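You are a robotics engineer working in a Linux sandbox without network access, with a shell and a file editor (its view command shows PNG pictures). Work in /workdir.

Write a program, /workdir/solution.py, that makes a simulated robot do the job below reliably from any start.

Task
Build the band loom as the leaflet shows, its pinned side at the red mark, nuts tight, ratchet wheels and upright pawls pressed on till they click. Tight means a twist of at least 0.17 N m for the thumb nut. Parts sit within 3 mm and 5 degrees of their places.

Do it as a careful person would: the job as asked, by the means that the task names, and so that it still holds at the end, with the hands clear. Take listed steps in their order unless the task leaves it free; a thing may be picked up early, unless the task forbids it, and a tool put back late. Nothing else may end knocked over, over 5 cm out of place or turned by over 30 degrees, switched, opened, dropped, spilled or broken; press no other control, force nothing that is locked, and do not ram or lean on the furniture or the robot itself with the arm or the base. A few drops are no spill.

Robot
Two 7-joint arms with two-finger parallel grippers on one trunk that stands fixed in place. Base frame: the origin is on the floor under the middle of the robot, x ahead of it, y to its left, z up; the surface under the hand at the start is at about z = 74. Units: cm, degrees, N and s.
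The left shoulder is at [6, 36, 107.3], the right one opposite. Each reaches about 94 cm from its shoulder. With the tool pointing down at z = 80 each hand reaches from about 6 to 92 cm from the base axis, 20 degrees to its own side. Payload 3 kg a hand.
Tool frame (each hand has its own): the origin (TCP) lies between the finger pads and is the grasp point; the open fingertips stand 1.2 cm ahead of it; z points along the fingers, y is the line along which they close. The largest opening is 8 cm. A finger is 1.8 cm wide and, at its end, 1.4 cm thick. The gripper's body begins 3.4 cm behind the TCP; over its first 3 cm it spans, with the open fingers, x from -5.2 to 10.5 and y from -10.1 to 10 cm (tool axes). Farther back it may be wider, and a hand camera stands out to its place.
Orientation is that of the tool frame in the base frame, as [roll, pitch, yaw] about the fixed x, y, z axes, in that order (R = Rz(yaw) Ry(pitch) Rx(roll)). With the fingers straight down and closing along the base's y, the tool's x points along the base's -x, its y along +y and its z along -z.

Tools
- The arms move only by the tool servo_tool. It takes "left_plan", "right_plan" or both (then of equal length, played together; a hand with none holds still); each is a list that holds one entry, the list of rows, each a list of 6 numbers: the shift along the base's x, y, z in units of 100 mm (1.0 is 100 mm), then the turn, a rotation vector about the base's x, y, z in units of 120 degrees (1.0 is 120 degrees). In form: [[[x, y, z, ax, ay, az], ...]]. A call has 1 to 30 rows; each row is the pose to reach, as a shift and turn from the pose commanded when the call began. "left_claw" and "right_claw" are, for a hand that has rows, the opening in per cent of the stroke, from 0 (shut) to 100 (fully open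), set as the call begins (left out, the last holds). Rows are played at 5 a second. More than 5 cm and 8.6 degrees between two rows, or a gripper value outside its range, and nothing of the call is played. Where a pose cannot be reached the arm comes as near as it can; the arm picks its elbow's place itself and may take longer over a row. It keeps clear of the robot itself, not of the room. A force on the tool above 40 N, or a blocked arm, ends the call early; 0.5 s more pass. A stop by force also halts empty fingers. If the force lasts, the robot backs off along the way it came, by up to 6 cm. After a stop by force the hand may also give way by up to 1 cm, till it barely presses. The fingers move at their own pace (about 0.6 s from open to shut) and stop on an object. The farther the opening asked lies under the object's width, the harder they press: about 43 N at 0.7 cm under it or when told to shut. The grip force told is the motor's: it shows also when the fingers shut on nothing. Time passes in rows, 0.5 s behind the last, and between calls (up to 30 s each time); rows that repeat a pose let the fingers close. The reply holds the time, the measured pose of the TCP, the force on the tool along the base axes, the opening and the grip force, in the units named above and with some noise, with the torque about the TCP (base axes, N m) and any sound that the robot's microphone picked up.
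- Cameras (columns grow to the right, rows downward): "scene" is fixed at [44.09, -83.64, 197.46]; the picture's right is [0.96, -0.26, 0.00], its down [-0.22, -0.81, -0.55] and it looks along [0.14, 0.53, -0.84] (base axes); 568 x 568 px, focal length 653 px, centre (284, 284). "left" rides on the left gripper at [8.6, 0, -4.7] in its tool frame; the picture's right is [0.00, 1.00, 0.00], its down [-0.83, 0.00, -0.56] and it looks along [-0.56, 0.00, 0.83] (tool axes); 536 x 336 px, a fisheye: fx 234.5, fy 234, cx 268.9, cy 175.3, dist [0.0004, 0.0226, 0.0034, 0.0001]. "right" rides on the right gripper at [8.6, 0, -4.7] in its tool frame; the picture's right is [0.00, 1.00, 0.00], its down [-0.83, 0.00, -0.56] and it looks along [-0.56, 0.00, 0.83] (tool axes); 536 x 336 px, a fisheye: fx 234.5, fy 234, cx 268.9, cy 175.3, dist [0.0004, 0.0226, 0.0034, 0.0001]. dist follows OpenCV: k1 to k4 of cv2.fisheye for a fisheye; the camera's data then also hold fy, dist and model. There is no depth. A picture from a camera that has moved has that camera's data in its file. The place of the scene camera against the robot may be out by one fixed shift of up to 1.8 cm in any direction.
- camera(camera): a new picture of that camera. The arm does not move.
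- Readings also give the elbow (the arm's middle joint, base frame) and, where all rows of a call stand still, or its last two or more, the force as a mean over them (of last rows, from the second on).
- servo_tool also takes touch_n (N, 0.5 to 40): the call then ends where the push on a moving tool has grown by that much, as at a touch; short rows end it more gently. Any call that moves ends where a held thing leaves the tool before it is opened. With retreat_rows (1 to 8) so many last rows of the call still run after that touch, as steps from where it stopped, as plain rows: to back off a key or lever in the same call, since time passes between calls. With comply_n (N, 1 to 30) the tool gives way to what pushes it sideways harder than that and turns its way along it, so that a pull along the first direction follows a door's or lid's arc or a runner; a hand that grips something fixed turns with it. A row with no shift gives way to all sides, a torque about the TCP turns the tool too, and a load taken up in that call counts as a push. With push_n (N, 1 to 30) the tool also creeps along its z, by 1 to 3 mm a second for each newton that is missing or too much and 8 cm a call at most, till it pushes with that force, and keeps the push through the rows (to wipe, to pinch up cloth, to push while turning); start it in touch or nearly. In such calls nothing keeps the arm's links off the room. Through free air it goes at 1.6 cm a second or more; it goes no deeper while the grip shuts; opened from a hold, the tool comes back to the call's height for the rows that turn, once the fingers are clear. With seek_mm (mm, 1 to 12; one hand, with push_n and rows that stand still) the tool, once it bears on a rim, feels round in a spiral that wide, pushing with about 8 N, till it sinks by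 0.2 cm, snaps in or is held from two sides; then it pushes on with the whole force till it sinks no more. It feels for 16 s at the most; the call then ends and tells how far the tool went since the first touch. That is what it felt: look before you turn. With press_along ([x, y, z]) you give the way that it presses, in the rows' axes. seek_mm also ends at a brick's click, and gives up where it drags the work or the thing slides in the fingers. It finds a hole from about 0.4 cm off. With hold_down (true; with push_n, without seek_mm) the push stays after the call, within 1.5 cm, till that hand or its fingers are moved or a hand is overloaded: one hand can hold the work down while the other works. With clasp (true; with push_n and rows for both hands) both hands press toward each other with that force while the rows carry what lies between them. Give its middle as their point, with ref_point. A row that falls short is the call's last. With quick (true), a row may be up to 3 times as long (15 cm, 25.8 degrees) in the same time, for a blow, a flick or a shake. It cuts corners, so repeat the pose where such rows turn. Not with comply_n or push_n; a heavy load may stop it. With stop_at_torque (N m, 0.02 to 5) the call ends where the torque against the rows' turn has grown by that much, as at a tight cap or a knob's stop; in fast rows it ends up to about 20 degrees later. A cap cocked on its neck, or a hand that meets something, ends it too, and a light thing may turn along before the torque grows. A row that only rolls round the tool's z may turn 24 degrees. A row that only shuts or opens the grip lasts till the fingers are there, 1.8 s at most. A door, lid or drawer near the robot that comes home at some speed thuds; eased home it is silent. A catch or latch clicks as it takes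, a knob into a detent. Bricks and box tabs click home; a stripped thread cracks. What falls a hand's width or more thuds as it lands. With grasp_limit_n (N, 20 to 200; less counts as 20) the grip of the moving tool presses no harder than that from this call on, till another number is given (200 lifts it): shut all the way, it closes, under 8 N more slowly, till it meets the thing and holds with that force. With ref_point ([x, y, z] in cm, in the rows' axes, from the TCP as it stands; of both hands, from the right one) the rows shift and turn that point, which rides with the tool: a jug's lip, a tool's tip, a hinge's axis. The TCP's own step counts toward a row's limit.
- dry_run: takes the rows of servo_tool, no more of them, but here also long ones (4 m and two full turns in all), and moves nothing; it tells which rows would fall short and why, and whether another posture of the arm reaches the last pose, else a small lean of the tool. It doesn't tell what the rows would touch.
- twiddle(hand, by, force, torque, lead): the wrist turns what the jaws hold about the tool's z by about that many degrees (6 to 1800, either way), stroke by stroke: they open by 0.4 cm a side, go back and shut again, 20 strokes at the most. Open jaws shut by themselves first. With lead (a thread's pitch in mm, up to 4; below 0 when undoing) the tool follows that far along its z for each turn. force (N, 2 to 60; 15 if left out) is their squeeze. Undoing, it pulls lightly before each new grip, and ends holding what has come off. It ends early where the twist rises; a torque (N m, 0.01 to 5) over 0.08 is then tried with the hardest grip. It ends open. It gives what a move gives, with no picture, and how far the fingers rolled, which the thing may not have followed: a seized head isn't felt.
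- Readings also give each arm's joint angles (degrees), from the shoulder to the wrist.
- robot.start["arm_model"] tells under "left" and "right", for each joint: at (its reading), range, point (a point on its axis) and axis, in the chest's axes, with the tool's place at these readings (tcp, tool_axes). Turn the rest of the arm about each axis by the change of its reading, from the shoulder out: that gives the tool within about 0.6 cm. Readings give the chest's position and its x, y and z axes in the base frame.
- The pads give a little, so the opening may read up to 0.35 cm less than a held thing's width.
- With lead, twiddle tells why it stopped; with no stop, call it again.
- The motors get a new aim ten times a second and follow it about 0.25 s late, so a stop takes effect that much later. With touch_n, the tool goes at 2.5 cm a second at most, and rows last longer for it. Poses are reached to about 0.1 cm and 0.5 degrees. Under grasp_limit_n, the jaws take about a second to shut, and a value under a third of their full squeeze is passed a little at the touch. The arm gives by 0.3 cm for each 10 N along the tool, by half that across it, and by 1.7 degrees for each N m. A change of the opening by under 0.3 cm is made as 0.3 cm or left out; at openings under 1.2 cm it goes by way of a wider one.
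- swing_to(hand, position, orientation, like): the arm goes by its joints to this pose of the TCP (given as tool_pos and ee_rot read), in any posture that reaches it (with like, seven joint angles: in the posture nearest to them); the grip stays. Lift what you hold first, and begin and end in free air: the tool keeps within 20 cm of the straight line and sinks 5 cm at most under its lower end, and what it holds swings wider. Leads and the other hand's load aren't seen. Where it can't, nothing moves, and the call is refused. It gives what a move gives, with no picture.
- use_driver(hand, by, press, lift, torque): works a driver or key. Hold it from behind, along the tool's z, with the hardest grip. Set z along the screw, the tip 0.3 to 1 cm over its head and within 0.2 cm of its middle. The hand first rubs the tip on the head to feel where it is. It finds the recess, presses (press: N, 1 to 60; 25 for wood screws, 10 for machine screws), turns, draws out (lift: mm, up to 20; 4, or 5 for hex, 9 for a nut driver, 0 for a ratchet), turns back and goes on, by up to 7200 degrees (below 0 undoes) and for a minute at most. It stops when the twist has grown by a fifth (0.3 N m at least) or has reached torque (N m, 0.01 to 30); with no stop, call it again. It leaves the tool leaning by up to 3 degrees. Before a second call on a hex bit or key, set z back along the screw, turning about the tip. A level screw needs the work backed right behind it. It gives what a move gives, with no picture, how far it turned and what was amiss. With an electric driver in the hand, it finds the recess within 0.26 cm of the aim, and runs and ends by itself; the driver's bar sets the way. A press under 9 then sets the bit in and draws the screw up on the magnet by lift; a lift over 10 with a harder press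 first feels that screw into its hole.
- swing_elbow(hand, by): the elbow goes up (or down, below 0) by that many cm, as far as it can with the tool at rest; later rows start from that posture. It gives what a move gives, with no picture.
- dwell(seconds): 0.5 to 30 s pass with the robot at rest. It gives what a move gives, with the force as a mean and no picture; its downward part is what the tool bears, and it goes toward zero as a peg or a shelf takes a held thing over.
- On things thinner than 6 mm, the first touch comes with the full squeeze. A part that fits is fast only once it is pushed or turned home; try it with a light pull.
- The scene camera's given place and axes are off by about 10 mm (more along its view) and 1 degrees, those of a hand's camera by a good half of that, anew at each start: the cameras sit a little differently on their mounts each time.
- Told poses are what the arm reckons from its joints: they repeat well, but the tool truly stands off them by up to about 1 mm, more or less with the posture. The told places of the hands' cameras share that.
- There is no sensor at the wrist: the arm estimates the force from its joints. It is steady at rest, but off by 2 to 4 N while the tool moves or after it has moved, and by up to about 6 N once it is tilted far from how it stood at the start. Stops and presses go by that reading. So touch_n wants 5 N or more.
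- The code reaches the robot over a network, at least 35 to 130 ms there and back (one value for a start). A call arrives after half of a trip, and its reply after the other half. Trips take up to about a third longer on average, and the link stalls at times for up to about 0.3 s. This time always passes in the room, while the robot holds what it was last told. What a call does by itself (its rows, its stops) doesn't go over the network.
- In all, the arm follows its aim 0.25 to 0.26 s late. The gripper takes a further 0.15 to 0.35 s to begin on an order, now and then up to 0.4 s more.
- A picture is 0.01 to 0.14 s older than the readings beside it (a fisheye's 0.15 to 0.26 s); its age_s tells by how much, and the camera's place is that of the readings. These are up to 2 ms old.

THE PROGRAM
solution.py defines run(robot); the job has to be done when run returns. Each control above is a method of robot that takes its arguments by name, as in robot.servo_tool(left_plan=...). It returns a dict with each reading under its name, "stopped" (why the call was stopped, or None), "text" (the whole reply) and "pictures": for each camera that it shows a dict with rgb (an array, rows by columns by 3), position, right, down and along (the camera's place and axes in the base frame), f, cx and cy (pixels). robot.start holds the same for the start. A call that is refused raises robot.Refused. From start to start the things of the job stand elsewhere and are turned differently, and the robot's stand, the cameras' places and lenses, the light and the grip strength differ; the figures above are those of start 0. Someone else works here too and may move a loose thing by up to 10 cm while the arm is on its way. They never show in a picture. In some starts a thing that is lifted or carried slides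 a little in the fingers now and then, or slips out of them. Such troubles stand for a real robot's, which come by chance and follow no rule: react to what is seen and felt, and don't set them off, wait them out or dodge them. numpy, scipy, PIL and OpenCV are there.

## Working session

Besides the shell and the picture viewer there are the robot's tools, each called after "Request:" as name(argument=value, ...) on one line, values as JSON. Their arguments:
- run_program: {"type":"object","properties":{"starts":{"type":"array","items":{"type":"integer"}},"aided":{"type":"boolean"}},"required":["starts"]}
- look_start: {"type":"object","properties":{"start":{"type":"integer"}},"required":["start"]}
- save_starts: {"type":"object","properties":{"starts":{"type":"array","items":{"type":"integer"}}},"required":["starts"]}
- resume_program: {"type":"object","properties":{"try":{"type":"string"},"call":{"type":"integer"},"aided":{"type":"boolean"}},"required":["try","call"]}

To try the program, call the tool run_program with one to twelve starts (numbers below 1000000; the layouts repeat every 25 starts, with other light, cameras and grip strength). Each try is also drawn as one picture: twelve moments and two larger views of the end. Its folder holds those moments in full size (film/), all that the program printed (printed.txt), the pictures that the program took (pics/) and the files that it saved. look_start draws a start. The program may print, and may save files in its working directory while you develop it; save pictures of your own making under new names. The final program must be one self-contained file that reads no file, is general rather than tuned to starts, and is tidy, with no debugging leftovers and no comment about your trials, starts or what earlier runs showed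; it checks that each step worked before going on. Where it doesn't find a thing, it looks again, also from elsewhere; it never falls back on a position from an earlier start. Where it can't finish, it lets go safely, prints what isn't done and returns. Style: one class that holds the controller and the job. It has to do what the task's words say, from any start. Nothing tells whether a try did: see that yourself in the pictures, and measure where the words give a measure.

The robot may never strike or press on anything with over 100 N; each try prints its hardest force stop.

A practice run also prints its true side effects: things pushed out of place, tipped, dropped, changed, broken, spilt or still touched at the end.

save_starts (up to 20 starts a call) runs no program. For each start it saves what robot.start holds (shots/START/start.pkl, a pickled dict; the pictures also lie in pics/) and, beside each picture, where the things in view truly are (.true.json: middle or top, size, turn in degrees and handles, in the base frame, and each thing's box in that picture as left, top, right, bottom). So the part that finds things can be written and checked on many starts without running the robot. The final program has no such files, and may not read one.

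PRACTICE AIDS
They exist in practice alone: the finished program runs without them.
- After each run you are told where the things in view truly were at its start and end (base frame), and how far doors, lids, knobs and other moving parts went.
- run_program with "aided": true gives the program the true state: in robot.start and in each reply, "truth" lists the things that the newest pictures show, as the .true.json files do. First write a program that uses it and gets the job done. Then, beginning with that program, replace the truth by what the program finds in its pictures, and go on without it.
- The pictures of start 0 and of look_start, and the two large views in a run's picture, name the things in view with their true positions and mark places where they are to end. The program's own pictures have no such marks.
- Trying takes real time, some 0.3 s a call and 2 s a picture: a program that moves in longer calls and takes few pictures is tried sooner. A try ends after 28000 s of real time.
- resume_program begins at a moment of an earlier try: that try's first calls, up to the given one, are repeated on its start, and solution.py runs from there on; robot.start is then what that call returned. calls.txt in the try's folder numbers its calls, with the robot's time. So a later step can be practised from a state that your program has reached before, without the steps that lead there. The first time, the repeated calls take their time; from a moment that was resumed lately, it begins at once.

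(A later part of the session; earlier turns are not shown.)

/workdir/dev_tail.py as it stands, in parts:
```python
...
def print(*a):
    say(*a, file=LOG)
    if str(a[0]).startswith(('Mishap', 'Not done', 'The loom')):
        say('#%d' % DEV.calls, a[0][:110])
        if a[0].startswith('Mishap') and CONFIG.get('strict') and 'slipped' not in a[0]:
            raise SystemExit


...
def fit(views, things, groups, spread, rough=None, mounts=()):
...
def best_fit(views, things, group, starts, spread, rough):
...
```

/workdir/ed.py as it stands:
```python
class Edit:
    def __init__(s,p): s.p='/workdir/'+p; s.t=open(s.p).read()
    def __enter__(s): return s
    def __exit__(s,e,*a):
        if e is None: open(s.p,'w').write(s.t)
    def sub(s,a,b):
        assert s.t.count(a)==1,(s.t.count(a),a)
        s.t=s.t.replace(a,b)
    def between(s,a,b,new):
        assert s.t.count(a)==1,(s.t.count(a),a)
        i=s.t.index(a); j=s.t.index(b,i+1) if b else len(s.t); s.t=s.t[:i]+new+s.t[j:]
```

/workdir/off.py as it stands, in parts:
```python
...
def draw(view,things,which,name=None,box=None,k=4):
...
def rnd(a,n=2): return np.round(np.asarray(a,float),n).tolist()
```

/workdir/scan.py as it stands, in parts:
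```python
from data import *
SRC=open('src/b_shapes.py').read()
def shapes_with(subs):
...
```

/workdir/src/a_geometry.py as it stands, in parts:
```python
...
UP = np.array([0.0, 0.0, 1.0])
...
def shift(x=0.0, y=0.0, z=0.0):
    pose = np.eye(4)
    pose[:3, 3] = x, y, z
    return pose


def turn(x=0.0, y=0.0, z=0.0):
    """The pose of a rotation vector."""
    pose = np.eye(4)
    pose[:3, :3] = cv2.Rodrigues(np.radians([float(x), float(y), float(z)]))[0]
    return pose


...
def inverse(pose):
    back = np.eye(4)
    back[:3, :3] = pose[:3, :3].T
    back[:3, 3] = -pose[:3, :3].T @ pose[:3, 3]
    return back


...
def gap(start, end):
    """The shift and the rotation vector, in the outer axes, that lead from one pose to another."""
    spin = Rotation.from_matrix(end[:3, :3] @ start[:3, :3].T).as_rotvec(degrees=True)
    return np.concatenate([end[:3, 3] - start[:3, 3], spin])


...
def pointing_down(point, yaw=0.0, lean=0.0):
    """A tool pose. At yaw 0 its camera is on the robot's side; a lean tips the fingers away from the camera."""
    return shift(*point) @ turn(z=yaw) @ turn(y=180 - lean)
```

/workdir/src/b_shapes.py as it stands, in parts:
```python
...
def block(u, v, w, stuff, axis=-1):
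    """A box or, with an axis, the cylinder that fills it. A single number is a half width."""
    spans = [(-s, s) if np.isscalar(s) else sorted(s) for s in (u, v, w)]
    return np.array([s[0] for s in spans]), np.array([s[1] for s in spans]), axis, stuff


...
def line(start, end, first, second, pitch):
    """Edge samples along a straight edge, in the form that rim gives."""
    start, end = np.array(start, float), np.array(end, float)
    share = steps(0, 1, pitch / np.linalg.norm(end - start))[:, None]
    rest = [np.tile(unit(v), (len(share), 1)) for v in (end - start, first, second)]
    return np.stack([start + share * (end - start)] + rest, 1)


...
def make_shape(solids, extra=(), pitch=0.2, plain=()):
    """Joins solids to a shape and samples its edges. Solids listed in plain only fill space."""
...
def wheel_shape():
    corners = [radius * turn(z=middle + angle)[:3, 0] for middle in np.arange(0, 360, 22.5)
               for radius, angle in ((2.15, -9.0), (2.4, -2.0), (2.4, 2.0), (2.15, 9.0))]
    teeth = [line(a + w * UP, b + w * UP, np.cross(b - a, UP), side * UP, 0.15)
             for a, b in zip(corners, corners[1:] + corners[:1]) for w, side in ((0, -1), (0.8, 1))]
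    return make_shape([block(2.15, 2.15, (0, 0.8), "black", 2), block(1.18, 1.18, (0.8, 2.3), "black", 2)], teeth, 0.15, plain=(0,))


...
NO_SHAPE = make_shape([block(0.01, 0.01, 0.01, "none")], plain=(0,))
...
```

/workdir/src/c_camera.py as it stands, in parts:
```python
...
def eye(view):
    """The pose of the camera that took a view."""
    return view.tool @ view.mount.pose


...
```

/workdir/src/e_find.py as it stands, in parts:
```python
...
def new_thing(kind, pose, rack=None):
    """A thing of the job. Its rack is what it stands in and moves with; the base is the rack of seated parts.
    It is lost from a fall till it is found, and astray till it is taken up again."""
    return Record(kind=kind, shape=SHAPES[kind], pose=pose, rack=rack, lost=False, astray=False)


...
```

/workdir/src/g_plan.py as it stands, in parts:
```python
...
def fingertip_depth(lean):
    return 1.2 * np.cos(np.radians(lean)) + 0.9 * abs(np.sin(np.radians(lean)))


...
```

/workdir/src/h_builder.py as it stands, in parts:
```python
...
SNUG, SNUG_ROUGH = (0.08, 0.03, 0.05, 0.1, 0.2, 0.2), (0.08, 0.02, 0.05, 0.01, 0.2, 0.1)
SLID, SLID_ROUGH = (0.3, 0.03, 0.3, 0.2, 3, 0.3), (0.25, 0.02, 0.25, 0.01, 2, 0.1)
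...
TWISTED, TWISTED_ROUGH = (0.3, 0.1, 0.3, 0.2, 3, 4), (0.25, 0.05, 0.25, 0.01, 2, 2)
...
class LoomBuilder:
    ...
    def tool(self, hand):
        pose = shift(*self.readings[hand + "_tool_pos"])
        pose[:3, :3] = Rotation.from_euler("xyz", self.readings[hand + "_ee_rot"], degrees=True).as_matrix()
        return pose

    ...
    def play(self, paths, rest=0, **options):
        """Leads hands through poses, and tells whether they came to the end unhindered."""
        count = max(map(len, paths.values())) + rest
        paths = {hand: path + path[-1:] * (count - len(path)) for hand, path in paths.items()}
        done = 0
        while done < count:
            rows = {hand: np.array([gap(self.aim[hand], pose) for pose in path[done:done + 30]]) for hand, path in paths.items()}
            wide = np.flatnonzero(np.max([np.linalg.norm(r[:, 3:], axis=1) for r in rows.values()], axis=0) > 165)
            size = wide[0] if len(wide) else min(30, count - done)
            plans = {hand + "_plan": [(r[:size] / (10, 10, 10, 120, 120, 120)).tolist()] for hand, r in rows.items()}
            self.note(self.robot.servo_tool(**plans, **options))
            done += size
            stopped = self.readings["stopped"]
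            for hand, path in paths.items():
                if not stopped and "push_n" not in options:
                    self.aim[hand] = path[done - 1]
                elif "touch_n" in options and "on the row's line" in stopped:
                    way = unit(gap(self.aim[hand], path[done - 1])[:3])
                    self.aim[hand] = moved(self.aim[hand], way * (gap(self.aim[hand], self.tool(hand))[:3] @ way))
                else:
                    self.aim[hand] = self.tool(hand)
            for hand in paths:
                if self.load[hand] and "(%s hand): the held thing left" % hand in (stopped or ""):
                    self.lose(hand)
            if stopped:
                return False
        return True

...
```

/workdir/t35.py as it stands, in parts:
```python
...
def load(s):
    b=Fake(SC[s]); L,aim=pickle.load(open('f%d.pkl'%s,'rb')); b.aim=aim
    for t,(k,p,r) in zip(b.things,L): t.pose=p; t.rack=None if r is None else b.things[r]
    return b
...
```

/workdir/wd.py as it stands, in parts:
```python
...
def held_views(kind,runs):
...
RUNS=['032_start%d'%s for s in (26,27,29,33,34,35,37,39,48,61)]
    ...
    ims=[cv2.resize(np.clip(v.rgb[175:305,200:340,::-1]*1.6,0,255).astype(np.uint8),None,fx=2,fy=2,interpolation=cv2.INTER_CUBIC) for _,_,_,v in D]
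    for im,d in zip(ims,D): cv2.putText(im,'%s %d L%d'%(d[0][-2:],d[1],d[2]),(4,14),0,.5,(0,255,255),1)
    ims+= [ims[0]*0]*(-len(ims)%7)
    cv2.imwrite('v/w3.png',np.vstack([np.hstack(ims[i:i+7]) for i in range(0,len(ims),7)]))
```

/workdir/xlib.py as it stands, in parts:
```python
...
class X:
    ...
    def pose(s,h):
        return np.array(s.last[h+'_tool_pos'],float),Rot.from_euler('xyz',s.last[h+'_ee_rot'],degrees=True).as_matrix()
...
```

View /workdir/v/w2.png

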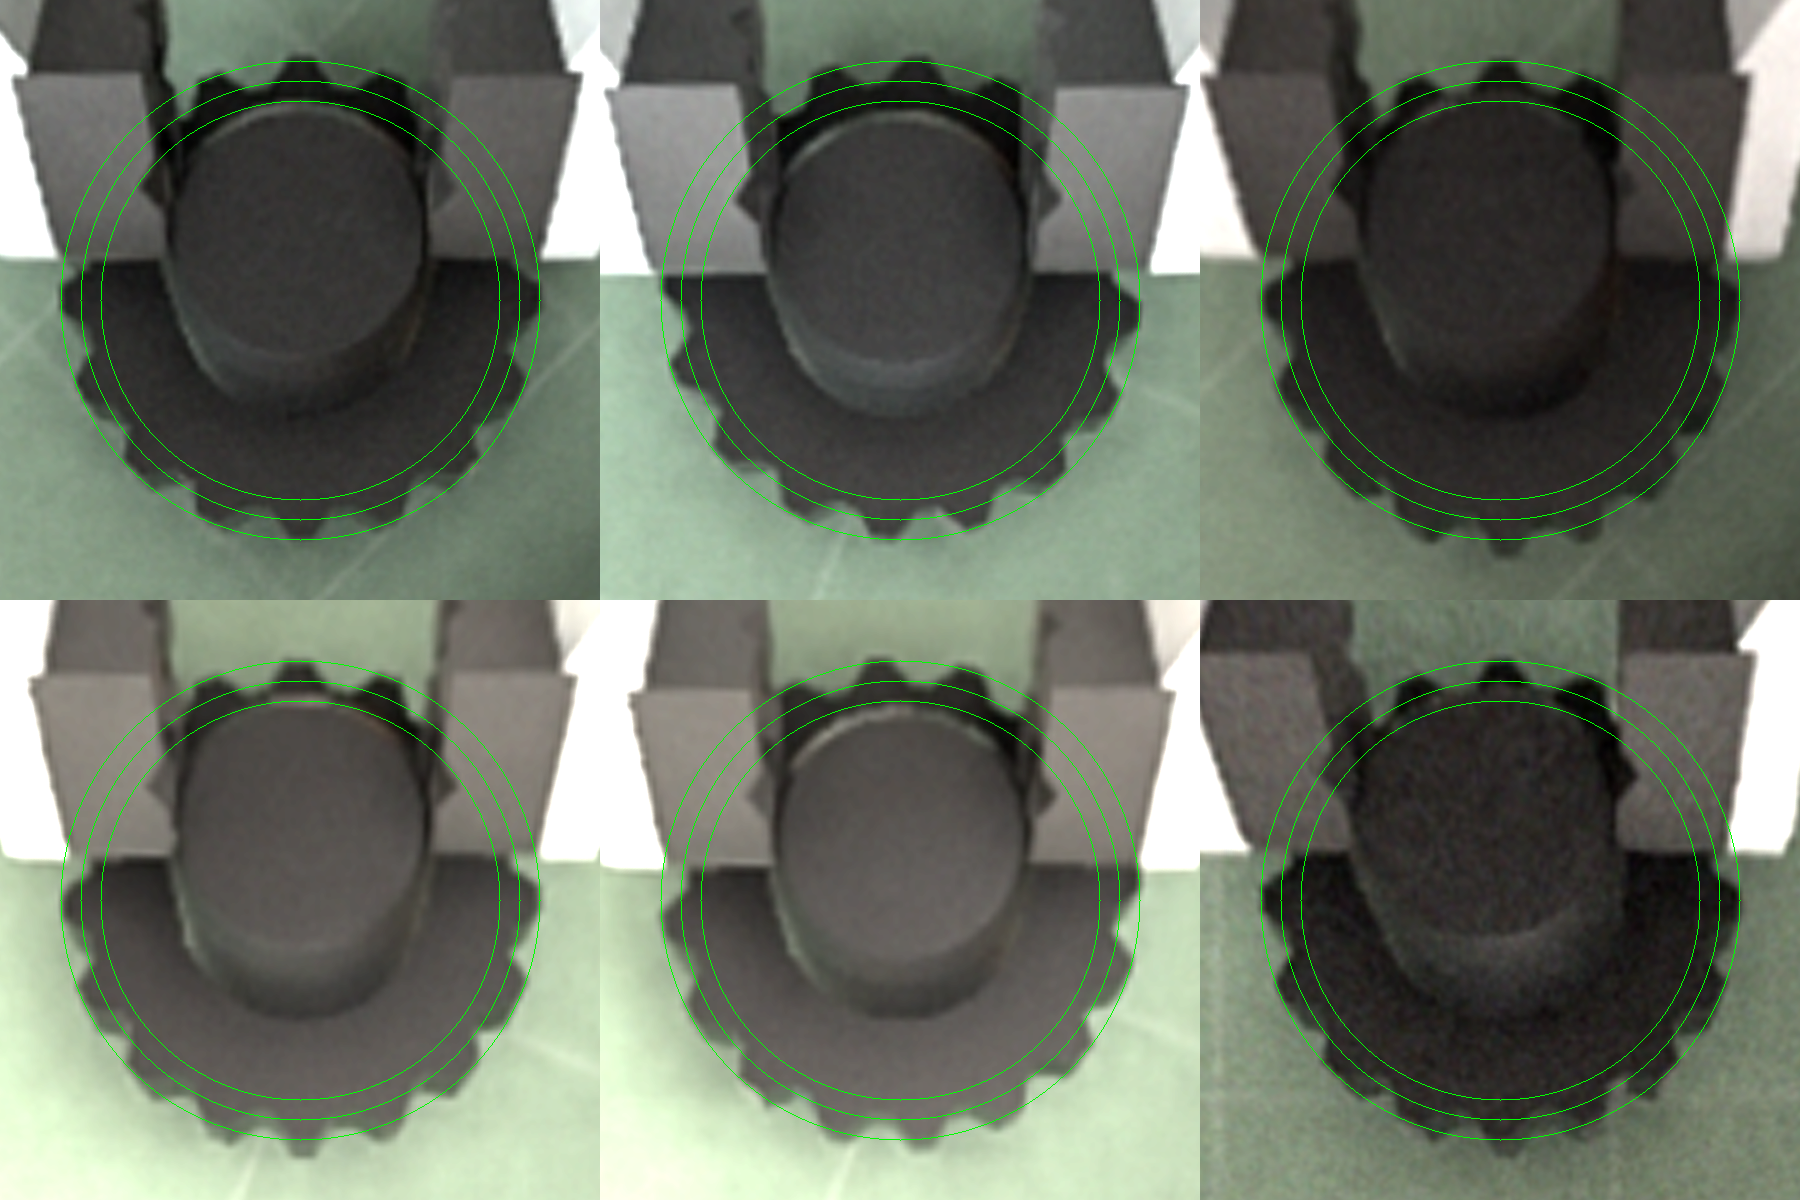

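```bash
cd /workdir && cat > t4.py <<'E'
from wd import *
D=held_views('wheel',RUNS)
def lean_hold(lean):
    if lean>25: return pointing_down((0.9,0,1.2+fingertip_depth(lean)),0,-lean)
    lean=10 if lean==11 else lean
    return pointing_down((0,0,0.95+fingertip_depth(lean)),0,lean)
for run,c,lean,v in D:
    w=new_thing('wheel',v.tool@inverse(lean_hold(lean))); nominal=w.pose.copy(); g=[Record(shape=NO_SHAPE,pose=v.tool.copy()),w]
    f0=best_fit([v],[w],[w],[w.pose@turn(z=p) for p in (0,7.5,-7.5)],(.08,.05,.05,.1,.1,3),(.08,.04,.05,.01,.01,2))
    ph=gap(np.eye(4),inverse(nominal)@w.pose)
    f1=fit([v],[w],[g],SNUG,SNUG_ROUGH)[0]; pose=g[0].pose
    slides=[shift(x,0,z)@turn(0,t,0) for (x,z),t in product(((0,0),(0,.7),(0,-.7),(.7,0),(-.7,0)),(0,6,-6,12,-12))]
    f2=best_fit([v],[w],g,[pose@s for s in slides],SLID,SLID_ROUGH)
    print(run[-2:],c,lean,'%.2f'%f0.share,rnd(ph[[0,1,2,5]]),'%.2f'%f1.share,'%.2f'%f2.share,rnd(gap(np.eye(4),inverse(pose)@g[0].pose)[[0,2,4]]))
E
python3 t4.py
```

```text
26 836 30 0.76 [-0.11, 0.0, -0.05, 0.19] 0.77 0.80 [0.1, -0.04, -1.35]
26 859 0 0.28 [0.04, -0.12, 0.11, 2.26] 0.27 0.51 [-0.42, -0.31, 19.73]
26 889 33 0.55 [-0.04, -0.01, -0.17, -4.03] 0.83 0.89 [0.05, 0.02, -1.87]
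26 912 0 0.59 [0.09, -0.0, -0.11, -3.39] 0.59 0.64 [0.05, -0.1, 3.89]
27 760 18 0.74 [-0.12, 0.03, 0.08, -0.39] 0.77 0.80 [0.05, -0.05, 0.94]
27 790 26 0.60 [0.02, 0.03, -0.01, 0.11] 0.55 0.62 [0.09, 0.07, -3.18]
27 814 0 0.68 [0.11, 0.03, -0.07, 0.15] 0.64 0.70 [0.09, -0.13, 3.72]
29 779 0 0.52 [0.03, 0.0, -0.06, 4.78] 0.53 0.55 [0.06, -0.1, 3.3]
29 806 0 0.68 [0.09, 0.01, -0.02, 5.77] 0.68 0.69 [0.06, -0.07, 1.83]
33 752 26 0.67 [0.03, 0.11, -0.02, 0.99] 0.65 0.71 [0.13, 0.05, -2.97]
33 774 0 0.67 [0.09, 0.08, -0.08, 1.2] 0.67 0.71 [0.08, -0.09, 2.55]
33 805 30 0.71 [0.01, 0.08, 0.03, 5.66] 0.72 0.78 [0.15, -0.03, -2.26]
33 828 0 0.63 [-0.22, 0.07, -0.09, -2.56] 0.62 0.77 [-0.22, 0.25, 4.56]
34 776 18 0.72 [0.03, 0.01, 0.06, 0.19] 0.74 0.78 [0.06, -0.04, 0.55]
34 813 18 0.72 [0.0, 0.01, 0.13, 0.19] 0.72 0.75 [0.05, -0.03, 0.48]
35 790 11 0.74 [-0.02, 0.01, 0.01, -0.43] 0.74 0.80 [0.1, -0.09, 1.92]
35 822 26 0.72 [-0.02, -0.0, 0.05, -0.23] 0.70 0.73 [-0.02, -0.01, 0.43]
35 845 0 0.64 [0.01, 0.01, -0.01, -0.67] 0.64 0.68 [0.08, -0.08, 2.37]
37 787 0 0.69 [0.1, -0.03, -0.1, -0.09] 0.65 0.73 [0.08, -0.12, 3.55]
37 817 26 0.62 [-0.03, -0.02, 0.02, 0.23] 0.62 0.67 [0.07, 0.07, -2.54]
37 840 0 0.65 [0.02, 0.03, -0.11, -3.45] 0.65 0.67 [0.1, -0.1, 3.35]
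39 897 18 0.83 [-0.01, -0.0, 0.01, -0.92] 0.85 0.86 [0.05, -0.02, 0.76]
39 954 18 0.78 [-0.09, -0.01, 0.01, -0.56] 0.81 0.82 [0.03, -0.01, 0.46]
48 807 11 0.70 [0.01, 0.02, 0.07, 0.15] 0.71 0.72 [0.02, -0.02, 0.54]
48 844 18 0.70 [-0.01, 0.01, 0.12, 0.16] 0.73 0.77 [0.06, -0.05, 0.87]
61 732 26 0.65 [-0.01, 0.0, -0.01, 0.37] 0.64 0.71 [0.06, 0.04, -1.79]
61 754 0 0.65 [0.16, 0.01, -0.11, -0.14] 0.65 0.66 [0.01, -0.02, 0.47]
61 784 26 0.69 [-0.0, 0.01, -0.02, 0.35] 0.68 0.71 [-0.03, 0.06, -0.72]
61 807 0 0.62 [0.07, 0.02, -0.1, -0.17] 0.61 0.66 [0.04, -0.1, 3.66]
```

```bash
cd /workdir && cat > t5.py <<'E'
from wd import *
D=[d for d in held_views('wheel',RUNS) if d[1] not in (859,828)]
def lean_hold(lean):
    if lean>25: return pointing_down((0.9,0,1.2+fingertip_depth(lean)),0,-lean)
    lean=10 if lean==11 else lean
    return pointing_down((0,0,0.95+fingertip_depth(lean)),0,lean)
def mk(root,tip,a0,a1,th,hr,ht):
    corners = [radius * turn(z=middle + angle)[:3, 0] for middle in np.arange(0, 360, 22.5) for radius, angle in ((root, -a0), (tip, -a1), (tip, a1), (root, a0))]
    teeth = [line(a + w * UP, b + w * UP, np.cross(b - a, UP), side * UP, 0.15) for a, b in zip(corners, corners[1:] + corners[:1]) for w, side in ((0, -1), (th, 1))]
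    return make_shape([block(root, root, (0, th), "black", 2), block(hr, hr, (th, ht), "black", 2)], teeth, 0.15, plain=(0,))
start=[]
for run,c,lean,v in D:
    w=new_thing('wheel',v.tool@inverse(lean_hold(lean)))
    best_fit([v],[w],[w],[w.pose@turn(z=p) for p in (0,7.5,-7.5)],(.08,.05,.05,.1,.1,3),(.08,.04,.05,.01,.01,2)); start.append(w.pose)
def score(p,tilt=False):
    sh=mk(*p); out=[]
    for (run,c,lean,v),pose in zip(D,start):
        w=Record(shape=sh,pose=pose.copy()); f=fit([v],[w],[[w]],(.1,.05,.1,.1,.1,2),None)[0]; out.append(f.share)
        if tilt:
            g=[Record(shape=NO_SHAPE,pose=v.tool.copy()),w]; fit([v],[w],[g],SLID,None); fit([v],[w],[g],SLID,None); out[-1]=(lean,round(gap(np.eye(4),inverse(v.tool)@g[0].pose)[4],1))
    return sorted(out) if tilt else np.mean(out)
p=[2.15,2.4,9,2,.8,1.18,2.3]; st=[.04,.03,1,.7,.04,.02,.05]; best=score(p); print(best,score(p,True))
for it in range(3):
    for i in range(7):
        for s in (1,-1):
            while True:
                q=list(p); q[i]+=s*st[i]
                if q[2]>11 or q[3]<.3: break
                sc=score(q)
                if sc>best+.001: p,best=q,sc
                else: break
    print(rnd(p),best,flush=True)
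print(score(p,True))
E
time python3 t5.py
```

```text
0.6695700037474163 [(0, np.float64(-0.5)), (0, np.float64(0.2)), (0, np.float64(0.4)), (0, np.float64(0.9)), (0, np.float64(0.9)), (0, np.float64(0.9)), (0, np.float64(1.0)), (0, np.float64(1.0)), (0, np.float64(1.3)), (0, np.float64(1.6)), (11, np.float64(0.4)), (11, np.float64(0.7)), (18, np.float64(0.4)), (18, np.float64(0.5)), (18, np.float64(0.6)), (18, np.float64(0.8)), (18, np.float64(1.0)), (18, np.float64(1.0)), (26, np.float64(-2.1)), (26, np.float64(-0.6)), (26, np.float64(-0.4)), (26, np.float64(-0.2)), (26, np.float64(0.6)), (26, np.float64(0.7)), (30, np.float64(-2.1)), (30, np.float64(-1.7)), (33, np.float64(-1.8))]
[2.11, 2.4, 10.0, 2.7, 0.84, 1.18, 2.3] 0.7037696054424081
[2.15, 2.43, 9.0, 2.7, 0.8, 1.16, 2.3] 0.7206143200300184
[2.15, 2.43, 10.0, 2.7, 0.8, 1.16, 2.3] 0.7223263137951854
[(0, np.float64(-1.2)), (0, np.float64(-0.2)), (0, np.float64(-0.2)), (0, np.float64(0.4)), (0, np.float64(0.4)), (0, np.float64(0.5)), (0, np.float64(0.6)), (0, np.float64(0.7)), (0, np.float64(0.8)), (0, np.float64(1.0)), (11, np.float64(0.1)), (11, np.float64(0.3)), (18, np.float64(-0.0)), (18, np.float64(0.3)), (18, np.float64(0.4)), (18, np.float64(0.5)), (18, np.float64(0.6)), (18, np.float64(0.7)), (26, np.float64(-0.6)), (26, np.float64(-0.6)), (26, np.float64(-0.6)), (26, np.float64(-0.3)), (26, np.float64(-0.3)), (26, np.float64(-0.1)), (30, np.float64(-0.5)), (30, np.float64(-0.0)), (33, np.float64(-0.2))]
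real	0m7.783s
user	0m8.731s
sys	0m0.164s
```

```bash
cd /workdir && python3 - <<'E'
from ed import Edit
with Edit('src/b_shapes.py') as e:
    e.sub("((2.15, -9.0), (2.4, -2.0), (2.4, 2.0), (2.15, 9.0))","((2.15, -10.0), (2.43, -2.7), (2.43, 2.7), (2.15, 10.0))")
    e.sub("block(1.18, 1.18, (0.8, 2.3), \"black\", 2)","block(1.16, 1.16, (0.8, 2.3), \"black\", 2)")
E
cat > t6.py <<'E'
from wd import *
D=held_views('pawl',RUNS); ims=[]
for run,c,lean,v in D:
    lean=10 if lean==11 else lean; out=[]
    for yaw in (180,0):
      for sg in (1,-1):
        hold=pointing_down((-.5,0,0.3+fingertip_depth(lean)),yaw,lean*sg)
        w=new_thing('pawl',v.tool@inverse(hold)); g=[Record(shape=NO_SHAPE,pose=v.tool.copy()),w]
        f=best_fit([v],[w],g,[v.tool@turn(z=t) for t in (0,8,-8)],(.1,.1,.1,.2,.2,4),(.1,.05,.1,.01,.1,2)); out.append((f.share,yaw,lean*sg,g))
    s,yaw,lean,g=max(out,key=lambda o:o[0]); w=g[1]; st=gap(np.eye(4),inverse(v.tool)@g[0].pose); pose=g[0].pose
    im=draw(v,[w],[w],box=(215,150,325,290),k=3)
    slides=[shift(x,0,z)@turn(0,t,0) for (x,z),t in product(((0,0),(0,.7),(0,-.7),(.7,0),(-.7,0)),(0,6,-6,12,-12))]
    f2=best_fit([v],[w],g,[pose@s for s in slides],TWISTED,TWISTED_ROUGH)
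    print(run[-2:],c,yaw,lean,'%.2f'%s,rnd(st[[0,1,2,5]]),'%.2f'%f2.share,rnd(gap(np.eye(4),inverse(pose)@g[0].pose)[[0,2,4,5]]))
    cv2.putText(im,'%s %d L%d'%(run[-2:],c,lean),(4,14),0,.5,(0,255,255),1); ims.append(im)
ims=ims[:18]; ims+= [ims[0]*0]*(-len(ims)%6)
cv2.imwrite('v/w3.png',np.vstack([np.hstack(ims[i:i+6]) for i in range(0,len(ims),6)]))
E
python3 t6.py
```

```text
27 851 180 0 0.92 [0.12, 0.01, -0.04, -0.79] 0.94 [0.03, -0.02, 0.82, 0.06]
27 859 180 0 0.95 [0.16, -0.0, -0.34, -0.27] 0.97 [-0.02, 0.01, -0.77, -0.0]
27 900 180 0 0.90 [-0.06, -0.01, -0.09, 0.0] 0.90 [-0.01, 0.01, 0.14, -0.15]
27 907 180 0 0.90 [-0.03, -0.02, -0.36, 0.43] 0.91 [-0.06, 0.04, -1.44, -0.12]
27 916 180 0 0.91 [-0.04, -0.01, -0.35, 0.31] 0.92 [-0.03, 0.01, -1.11, 0.02]
33 864 180 0 0.87 [-0.05, 0.01, -0.01, -0.31] 0.87 [0.0, 0.0, 0.14, -0.0]
33 902 180 0 0.87 [0.02, 0.02, -0.05, -2.3] 0.87 [0.02, -0.01, 0.13, 0.03]
34 850 180 0 0.87 [-0.08, -0.05, -0.04, 1.63] 0.88 [-0.02, 0.02, -0.48, -0.02]
34 886 180 0 0.89 [-0.02, -0.02, 0.03, 0.36] 0.89 [-0.0, 0.0, -0.19, 0.02]
35 884 180 0 0.93 [0.01, 0.01, 0.02, 1.98] 0.93 [-0.0, 0.01, 0.75, -0.14]
35 929 180 0 0.91 [0.01, 0.03, -0.09, -0.55] 0.92 [-0.09, 0.06, -2.64, 0.38]
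35 965 180 0 0.90 [0.07, 0.03, -0.09, -0.44] 0.94 [-0.04, 0.03, -1.05, 0.14]
35 1002 180 0 0.91 [-0.05, 0.02, -0.09, 0.17] 0.93 [-0.04, 0.03, -0.83, 0.15]
35 1038 180 0 0.94 [0.0, 0.03, -0.01, -0.64] 0.94 [-0.04, 0.03, -1.11, 0.23]
35 1074 180 0 0.91 [0.02, 0.03, -0.05, -0.45] 0.92 [-0.03, 0.02, -0.94, 0.08]
35 1110 180 0 0.91 [-0.04, 0.01, -0.12, 1.16] 0.93 [-0.05, 0.02, -1.29, 0.21]
37 876 180 0 0.90 [-0.03, 0.07, -0.06, -1.59] 0.90 [-0.01, 0.0, -0.11, -0.04]
37 917 180 0 0.76 [-0.09, 0.09, -0.14, -6.04] 0.84 [-0.11, 0.05, -3.05, -0.78]
37 928 180 0 0.81 [-0.1, 0.09, -0.15, -6.02] 0.86 [-0.07, 0.04, -2.3, -0.62]
37 1014 180 0 0.68 [0.12, 0.1, -0.06, -6.33] 0.87 [-0.08, 0.06, -3.49, -0.84]
37 1025 180 0 0.53 [0.07, 0.1, 0.0, -7.56] 0.85 [0.08, 0.01, -7.48, -1.95]
37 1055 0 0 0.38 [-0.07, -0.13, -0.19, -7.98] 0.59 [-0.25, -0.96, 20.71, -3.61]
37 1066 0 0 0.20 [0.09, 0.09, 0.26, 9.23] 0.38 [0.46, -1.13, 12.68, 1.14]
39 991 180 0 0.92 [0.04, -0.01, -0.05, 3.14] 0.93 [0.02, -0.01, 0.36, -0.11]
39 1030 180 0 0.91 [-0.0, 0.02, -0.11, -1.83] 0.92 [0.02, -0.01, 0.35, 0.01]
39 1038 180 0 0.92 [0.04, 0.07, -0.36, -6.99] 0.94 [-0.02, 0.01, -0.55, -0.12]
39 1048 180 0 0.88 [0.13, 0.14, -0.37, -13.72] 0.89 [-0.01, 0.0, -0.58, -0.28]
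39 1094 180 0 0.95 [0.07, 0.02, -0.02, -0.68] 0.95 [-0.01, 0.01, 0.03, -0.02]
48 881 180 0 0.77 [-0.06, -0.0, -0.01, -1.11] 0.78 [-0.0, 0.01, 0.38, -0.04]
48 910 0 -14 0.86 [0.02, -0.01, 0.01, 0.21] 0.86 [-0.11, 0.1, -1.29, -0.02]
48 933 180 10 0.83 [-0.05, -0.02, -0.03, 0.13] 0.83 [-0.01, 0.01, -0.09, -0.0]
61 846 180 0 0.89 [0.05, -0.01, 0.03, 0.89] 0.90 [0.02, -0.01, 0.52, 0.01]
61 883 180 0 0.90 [0.04, 0.0, -0.02, -0.6] 0.91 [-0.01, 0.01, -0.29, 0.17]
```

View /workdir/v/w3.png

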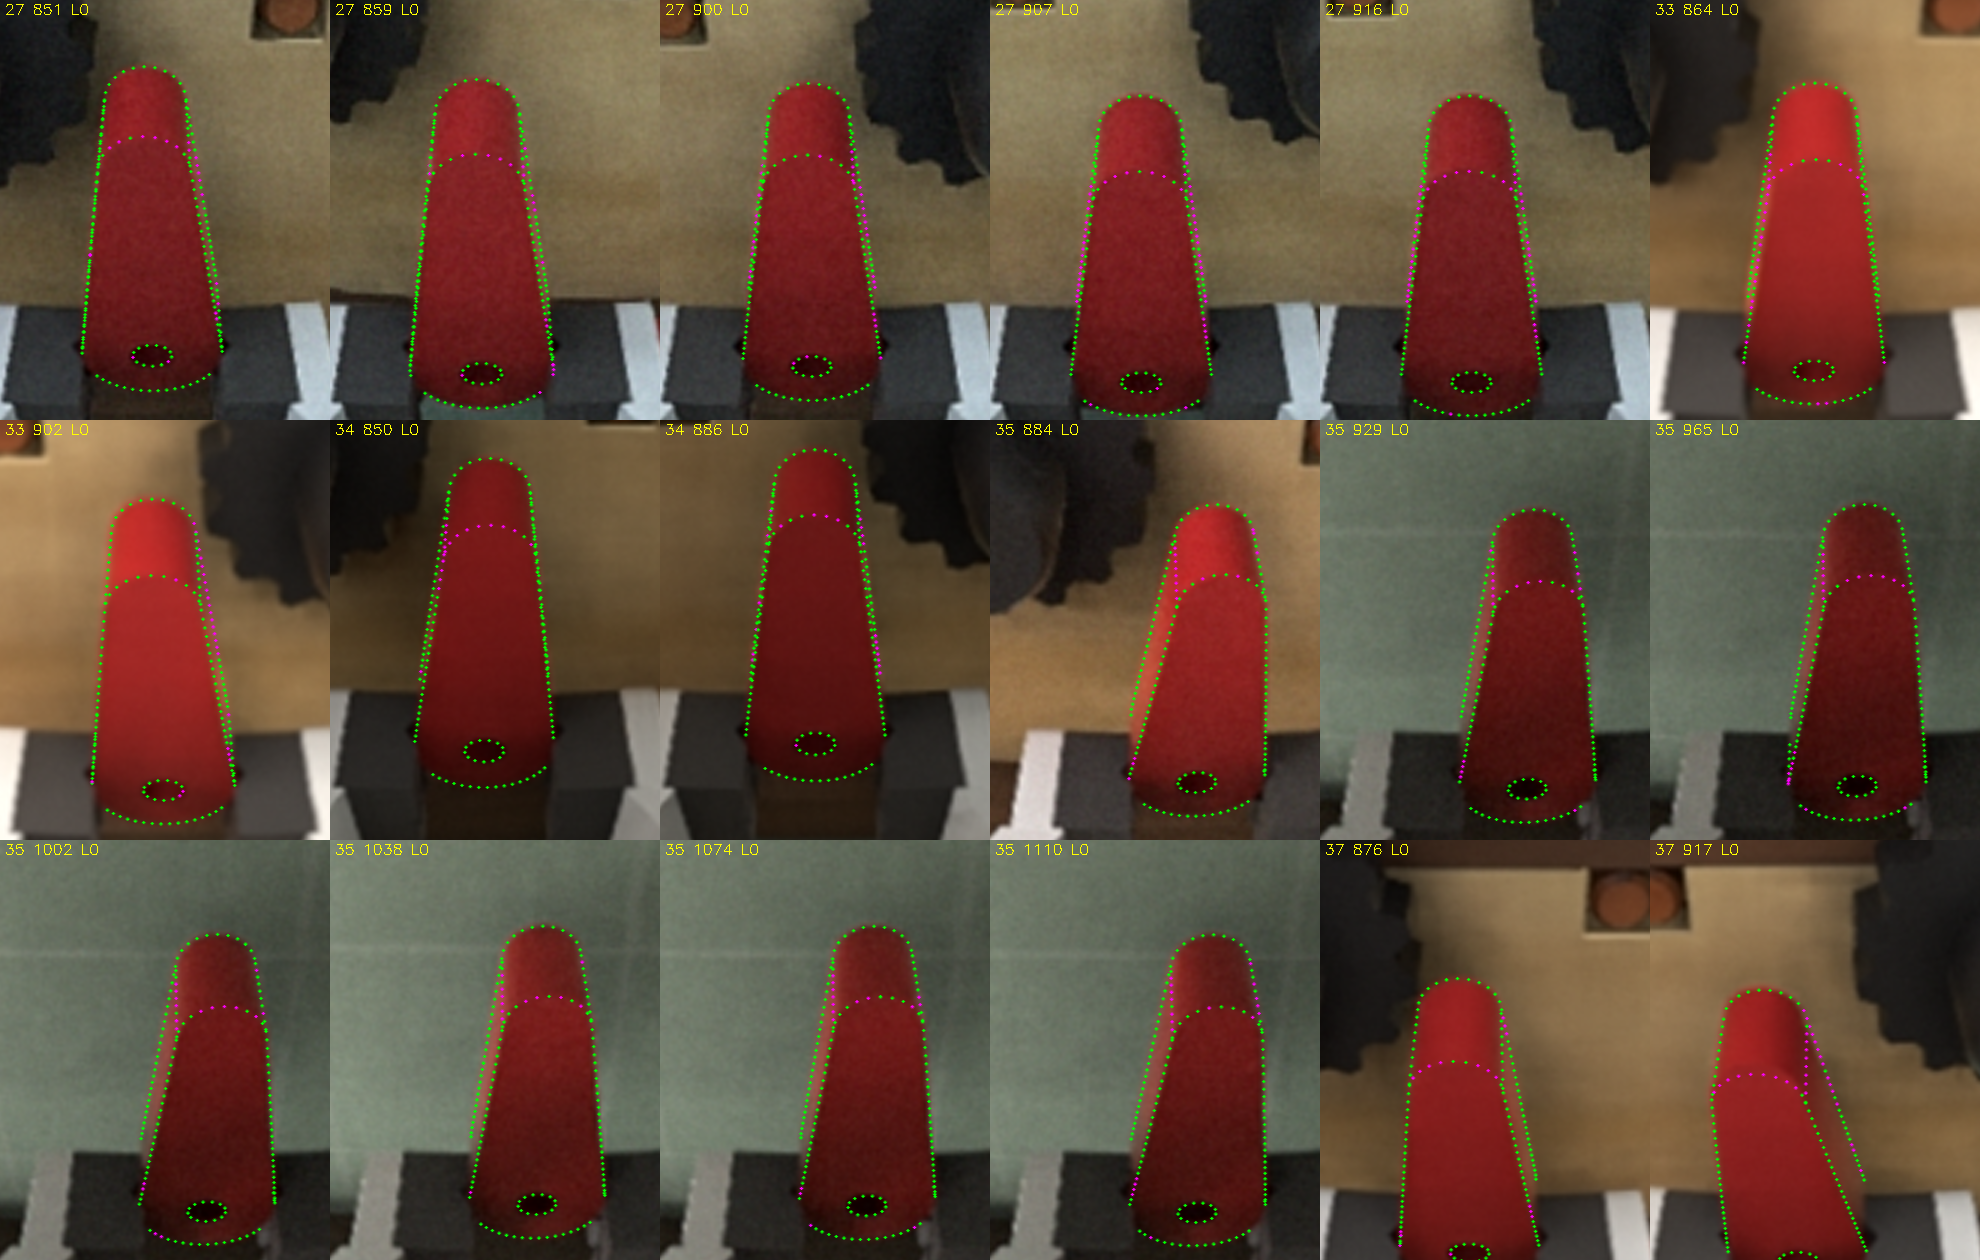

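```bash
cd /workdir && for s in 27 39; do echo "--- $s"; awk '/== 27/,/== end/' runs/032_start$s/log.txt | grep -E "pick|held pawl|seated|Mishap|TEXT|servo_tool|lined|sits|fit.* base" | sed -E 's/ +/ /g; s/; the commanded pose is now the measured one//; s/servo_tool //; s/.press_along.*\]\}//' | cut -c1-290 | head -42; done
```

```text
--- 27
 pick pawl left at [64.9, 31.2, 75.5] z[0.0, -0.0, -1.0] w1.8 cost 0.8 -> [55.0, -0.7, 80.6]
 #851 held pawl [0.07, -0.03, 0.0, 0.01, 0.13, -0.24]
 #851 fit152 base share 0.89 n471 step [-0.0, -0.03, -0.01, 0.0, 0.0, 0.01]
 #853 lined up in 2: miss [0.039, 0.004, -0.016, -0.216, -0.057, 0.144]
 #854 {'touch_n': 7} stop=stopped in row 4 (left hand): the force on the tool changed by as much l p[52.4, -0.72, 79.93] F[-1.2, 2.5, 0.5] w1.71
 #855 {'seek_mm': 3, 'push_n': 30,  stop=stopped in row 3 (left hand): it sank and bears again, or is held from l p[54.35, -0.58, 79.81] F[-4.4, 1.2, -0.9] w1.72
 #855 TEXT the left tool went since the first touch: [1.02, 0.07, -0.05] | stopped in row 3 (left hand): it sank and bears again, or is held from two sides
 #856 {'seek_mm': 3, 'push_n': 30,  stop=stopped in row 3 (left hand): it sank and bears again, or is held from l p[55.03, -0.6, 79.79] F[-2.6, 0.5, -0.4] w1.72
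 #856 TEXT the left tool went since the first touch: [0.67, -0.01, -0.01] | stopped in row 3 (left hand): it sank and bears again, or is held from two sides
 #859 held pawl [0.0, 0.05, -0.3, -0.03, -0.98, 0.03]
 #859 fit156 base share 0.88 n517 step [-0.29, -0.36, -0.01, 0.01, 0.03, -3.29]
 #863 lined up in 4: miss [0.035, 0.05, -0.054, -0.302, -0.047, -0.121]
 #864 {'touch_n': 7} stop=stopped in row 5 (left hand): the force on the tool changed by as much l p[54.01, -0.59, 79.9] F[-0.1, 2.3, -0.2] w1.72
 #865 {'seek_mm': 4, 'push_n': 30,  stop=stopped in row 3 (left hand): it sank and bears again, or is held from l p[55.76, -0.64, 79.78] F[-3.8, 2.3, 0.3] w1.72
 #865 TEXT the left tool went since the first touch: [1.74, -0.02, -0.13] | heard: snap | stopped in row 3 (left hand): it sank and bears again, or is held from two sides
 seated pawl off [-0.16, 0.22, -0.05, -1.58, -0.09, -0.06]
 #873 fit157 base share 0.86 n627 step [-0.12, -0.13, 0.0, 0.0, 0.02, -1.7]
 #873 sits pawl True
 pick pawl left at [56.7, 26.6, 75.5] z[0.0, -0.0, -1.0] w1.8 cost 1.0 -> [55.9, -14.2, 80.6]
 #900 held pawl [-0.02, -0.02, 0.01, -0.01, -0.21, 0.02]
 #900 fit163 base share 0.92 n463 step [-0.04, -0.01, -0.04, 0.02, 0.0, 0.04]
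 #901 lined up in 1: miss [0.066, -0.049, 0.013, -0.004, -0.082, 0.102]
 #903 {'seek_mm': 3, 'push_n': 30,  stop=stopped in row 3 (left hand): it sank and bears again, or is held from l p[55.31, -14.24, 80.02] F[-4.0, 2.7, 0.5] w1.72
 #903 TEXT the left tool went since the first touch: [0.96, -0.08, -0.04] | stopped in row 3 (left hand): it sank and bears again, or is held from two sides
 #904 {'seek_mm': 3, 'push_n': 30,  stop=stopped in row 3 (left hand): it sank and bears again, or is held from l p[55.78, -14.39, 80.02] F[-3.2, 1.7, 0.3] w1.72
 #904 TEXT the left tool went since the first touch: [0.46, -0.15, 0.0] | stopped in row 3 (left hand): it sank and bears again, or is held from two sides
 #907 held pawl [0.0, 0.03, -0.26, -0.32, -0.64, 0.26]
 #907 fit167 base share 0.92 n477 step [-0.06, 0.12, 0.01, 0.04, -0.0, -1.01]
 #910 lined up in 3: miss [-0.046, -0.033, 0.005, 0.139, 0.189, 0.01]
 #911 {'touch_n': 7} stop=stopped in row 5 (left hand): the force on the tool changed by as much l p[54.81, -14.37, 80.09] F[-1.3, 1.8, -1.1] w1.72
 #912 {'seek_mm': 4, 'push_n': 30,  stop=stopped in row 3 (left hand): it sank and bears again, or is held from l p[56.38, -14.62, 80.02] F[-3.9, 2.3, -2.2] w1.72
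 #912 TEXT the left tool went since the first touch: [0.6, -0.21, -0.01] | stopped in row 3 (left hand): it sank and bears again, or is held from two sides
 #913 {'seek_mm': 4, 'push_n': 30,  stop=stopped in row 3 (left hand): it sank and bears again, or is held from l p[56.92, -14.8, 80.04] F[-3.1, 1.5, 0.0] w1.72
 #913 TEXT the left tool went since the first touch: [0.52, -0.2, 0.0] | stopped in row 3 (left hand): it sank and bears again, or is held from two sides
 #916 held pawl [0.01, -0.02, -0.02, -0.0, -0.39, -0.02]
 #916 fit170 base share 0.91 n502 step [0.02, -0.08, 0.0, 0.01, 0.01, 0.18]
 #918 lined up in 2: miss [0.017, 0.008, 0.019, -0.223, 0.276, -0.107]
 #919 {'touch_n': 7} stop=stopped in row 7 (left hand): the force on the tool changed by as much l p[56.77, -14.8, 80.0] F[-1.6, 3.7, -0.4] w1.72
 #920 {'seek_mm': 6, 'push_n': 30,  stop=stopped in row 3 (left hand): it sank and bears again, or is held from l p[57.41, -14.98, 80.01] F[-0.8, 2.3, -0.8] w1.72
 #920 TEXT the left tool went since the first touch: [0.62, -0.2, -0.03] | heard: snap | stopped in row 3 (left hand): it sank and bears again, or is held from two sides
 seated pawl off [-0.14, -0.03, -0.03, 0.2, 0.86, -0.31]
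 #928 fit171 base share 0.84 n756 step [0.02, -0.02, 0.01, 0.03, -0.01, 0.38]
--- 39
 pick pawl left at [59.3, 32.7, 75.5] z[0.0, -0.0, -1.0] w1.8 cost 0.7 -> [54.7, 3.5, 80.6]
 #991 held pawl [0.08, -0.0, -0.04, -0.2, 0.46, 2.98]
 #991 fit175 base share 0.82 n413 step [-0.05, -0.09, -0.13, 0.02, -0.02, 0.14]
 #994 lined up in 3: miss [-0.017, 0.017, 0.003, 0.241, 0.081, -0.283]
 #995 {'touch_n': 7} stop=stopped in row 4 (left hand): the force on the tool changed by as much l p[52.21, 3.48, 80.02] F[-1.2, -1.2, 2.9] w1.71
 #996 {'seek_mm': 3, 'push_n': 30,  stop=stopped in row 3 (left hand): it sank and bears again, or is held from l p[54.24, 3.63, 79.81] F[-4.1, 0.0, 2.4] w1.71
 #996 TEXT the left tool went since the first touch: [1.11, 0.12, -0.1] | stopped in row 3 (left hand): it sank and bears again, or is held from two sides
 #997 {'seek_mm': 3, 'push_n': 30,  stop=stopped in row 3 (left hand): it sank and bears again, or is held from l p[55.01, 3.67, 79.82] F[-4.2, 0.0, 2.5] w1.71
 #997 TEXT the left tool went since the first touch: [0.74, 0.02, 0.0] | heard: snap | stopped in row 3 (left hand): it sank and bears again, or is held from two sides
 seated pawl off [-0.15, 0.69, -0.32, -4.09, -1.09, 0.41]
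 #1005 fit176 base share 0.74 n526 step [-0.35, -0.42, 0.04, 0.03, -0.01, -3.92]
 #1005 sits pawl True
 pick pawl left at [55.9, 26.5, 75.5] z[0.0, -0.0, -1.0] w1.8 cost 0.9 -> [55.1, -10.0, 80.6]
 #1030 held pawl [-0.0, 0.05, -0.03, 0.01, 0.02, -2.0]
 #1030 fit183 base share 0.88 n444 step [-0.04, -0.07, -0.07, 0.02, 0.0, 0.08]
 #1032 lined up in 2: miss [-0.017, -0.019, 0.027, 0.009, 0.108, 0.035]
 #1033 {'touch_n': 7} stop=stopped in row 5 (left hand): the force on the tool changed by as much l p[52.66, -9.75, 80.05] F[-1.1, -1.2, 2.9] w1.71
 #1034 {'seek_mm': 3, 'push_n': 30,  stop=stopped in row 3 (left hand): it sank and bears again, or is held from l p[54.47, -10.06, 79.87] F[-4.0, -0.1, 3.8] w1.71
 #1034 TEXT the left tool went since the first touch: [1.8, -0.31, -0.17] | stopped in row 3 (left hand): it sank and bears again, or is held from two sides
 #1035 {'seek_mm': 3, 'push_n': 30,  stop=stopped in row 3 (left hand): it sank and bears again, or is held from l p[55.1, -10.08, 79.9] F[-1.8, 1.0, 3.1] w1.71
 #1035 TEXT the left tool went since the first touch: [0.64, -0.03, 0.03] | stopped in row 3 (left hand): it sank and bears again, or is held from two sides
 #1038 held pawl [-0.01, 0.05, -0.25, 0.37, -0.79, -5.2] SLID
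 #1038 fit187 base share 0.88 n508 step [-0.04, -0.02, -0.02, 0.02, 0.01, -0.49]
Mishap: the pawl has slid in the fingers.
 #1048 held pawl [0.13, 0.04, -0.03, -0.01, 0.1, -6.84] SLID
 #1050 {'touch_n': 6} stop=stopped in row 7 (left hand): the force on the tool changed by as much l p[55.63, 26.56, 75.22] F[1.1, -2.1, 2.3] w1.65
 pick pawl left at [55.9, 26.5, 75.6] z[0.0, -0.0, -1.0] w1.8 cost 0.9 -> [56.4, -10.3, 80.6]
 #1094 held pawl [-0.01, -0.0, 0.01, 0.01, 0.08, -0.16]
 #1094 fit196 base share 0.82 n417 step [-0.01, -0.14, -0.1, 0.02, 0.03, -0.41]
 #1096 lined up in 2: miss [-0.077, -0.018, 0.024, 0.22, 0.014, -0.19]
 #1097 {'touch_n': 7} stop=stopped in row 4 (left hand): the force on the tool changed by as much l p[53.63, -10.03, 79.99] F[-1.0, -1.5, 3.0] w1.71
 #1098 {'seek_mm': 3, 'push_n': 30,  stop=stopped in row 3 (left hand): it sank and bears again, or is held from l p[55.64, -10.39, 79.76] F[-3.8, 0.2, 3.0] w1.71
 #1098 TEXT the left tool went since the first touch: [1.99, -0.34, -0.2] | stopped in row 3 (left hand): it sank and bears again, or is held from two sides
 #1099 {'seek_mm': 3, 'push_n': 30,  stop=stopped in row 3 (left hand): it sank and bears again, or is held from l p[56.14, -10.6, 79.79] F[-1.6, -1.4, 4.2] w1.71
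 #1099 TEXT the left tool went since the first touch: [0.52, -0.23, 0.01] | heard: snap | stopped in row 3 (left hand): it sank and bears again, or is held from two sides
 seated pawl off [-0.19, -0.05, -0.36, 0.99, -0.64, -1.88]
 #1107 fit197 base share 0.84 n704 step [0.06, -0.03, -0.0, 0.03, 0.02, 0.68]
 #1107 sits pawl True
```

```bash
cd /workdir && for r in runs/03[02]_start*; do [ -f $r/log.txt ] || continue; s=${r#runs/}; echo -n "$s: "; awk '/== 25/,/== end/' $r/log.txt | grep -E "^== 2|TEXT the .* tool went" | sed -E 's/== ([0-9]+):.*/| \1/; s/.*first touch: \[([0-9.-]+),.*heard: snap.*/\1*/; s/.*first touch: \[([0-9.-]+),.*/\1/' | tr '\n' ' '; python3 - <<E
import pickle,glob,dev
globals().update(dev.lib('ab'))
g=0
for f in glob.glob('$r/ck_rec*.pkl')+glob.glob('$r/ck_end.pkl'):
    r=pickle.load(open(f,'rb'))[0]['readings']; g=max(g,r['left_grasp_force'],r['right_grasp_force'])
print(' grip',g)
E
done
```

```text
030_start26:  grip 0.1
030_start27:  grip 0.1
030_start34:  grip 0
030_start35:  grip 0.2
030_start37:  grip 0.1
030_start38:  grip 0.2
030_start39: | 25 0.81* | 26 0.55* | 27 1.21* | 28 2.0  grip 0.1
030_start40:  grip 0.1
030_start45:  grip 0.1
030_start46:  grip 0
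030_start48:  grip 0.1
030_start49:  grip 0.1
032_start26: | 25 2.54* | 26  grip 24.3
032_start27: | 25 0.5* | 26 2.36* | 27 1.02 0.67 1.74* | 28 0.96 0.46 0.6 0.52 0.62*  grip 0
032_start29: | 25 | 25  grip 41.3
032_start33: | 25 0.92* | 26 1.25* | 27 1.2* | 28 1.87*  grip 0
032_start34: | 25 1.95* | 26 0.59* | 27 1.86* | 28 0.67*  grip 0.2
032_start35: | 25 2.22* | 26 2.47* | 27 0.49* | 28 | 28 | 28 | 28 | 28 | 28  grip 35.5
032_start37: | 25 0.58* | 26 1.11* | 27 0.8* | 28 | 28 | 28 | 28 | 28  grip 27.5
032_start38: | 25  grip 32.4
032_start39: | 25 | 25 0.6* | 26 0.66* | 27 1.11 0.74* | 28 1.8 0.64 | 28 1.99 0.52*  grip 26.1
032_start40:  grip 19.5
032_start48: | 25 2.04* | 26 0.61* | 27 1.99* | 28 1.95*  grip 0.2
032_start61: | 25 2.14* | 26 0.72* | 27 2.11* | 28 0.46*  grip 0
```

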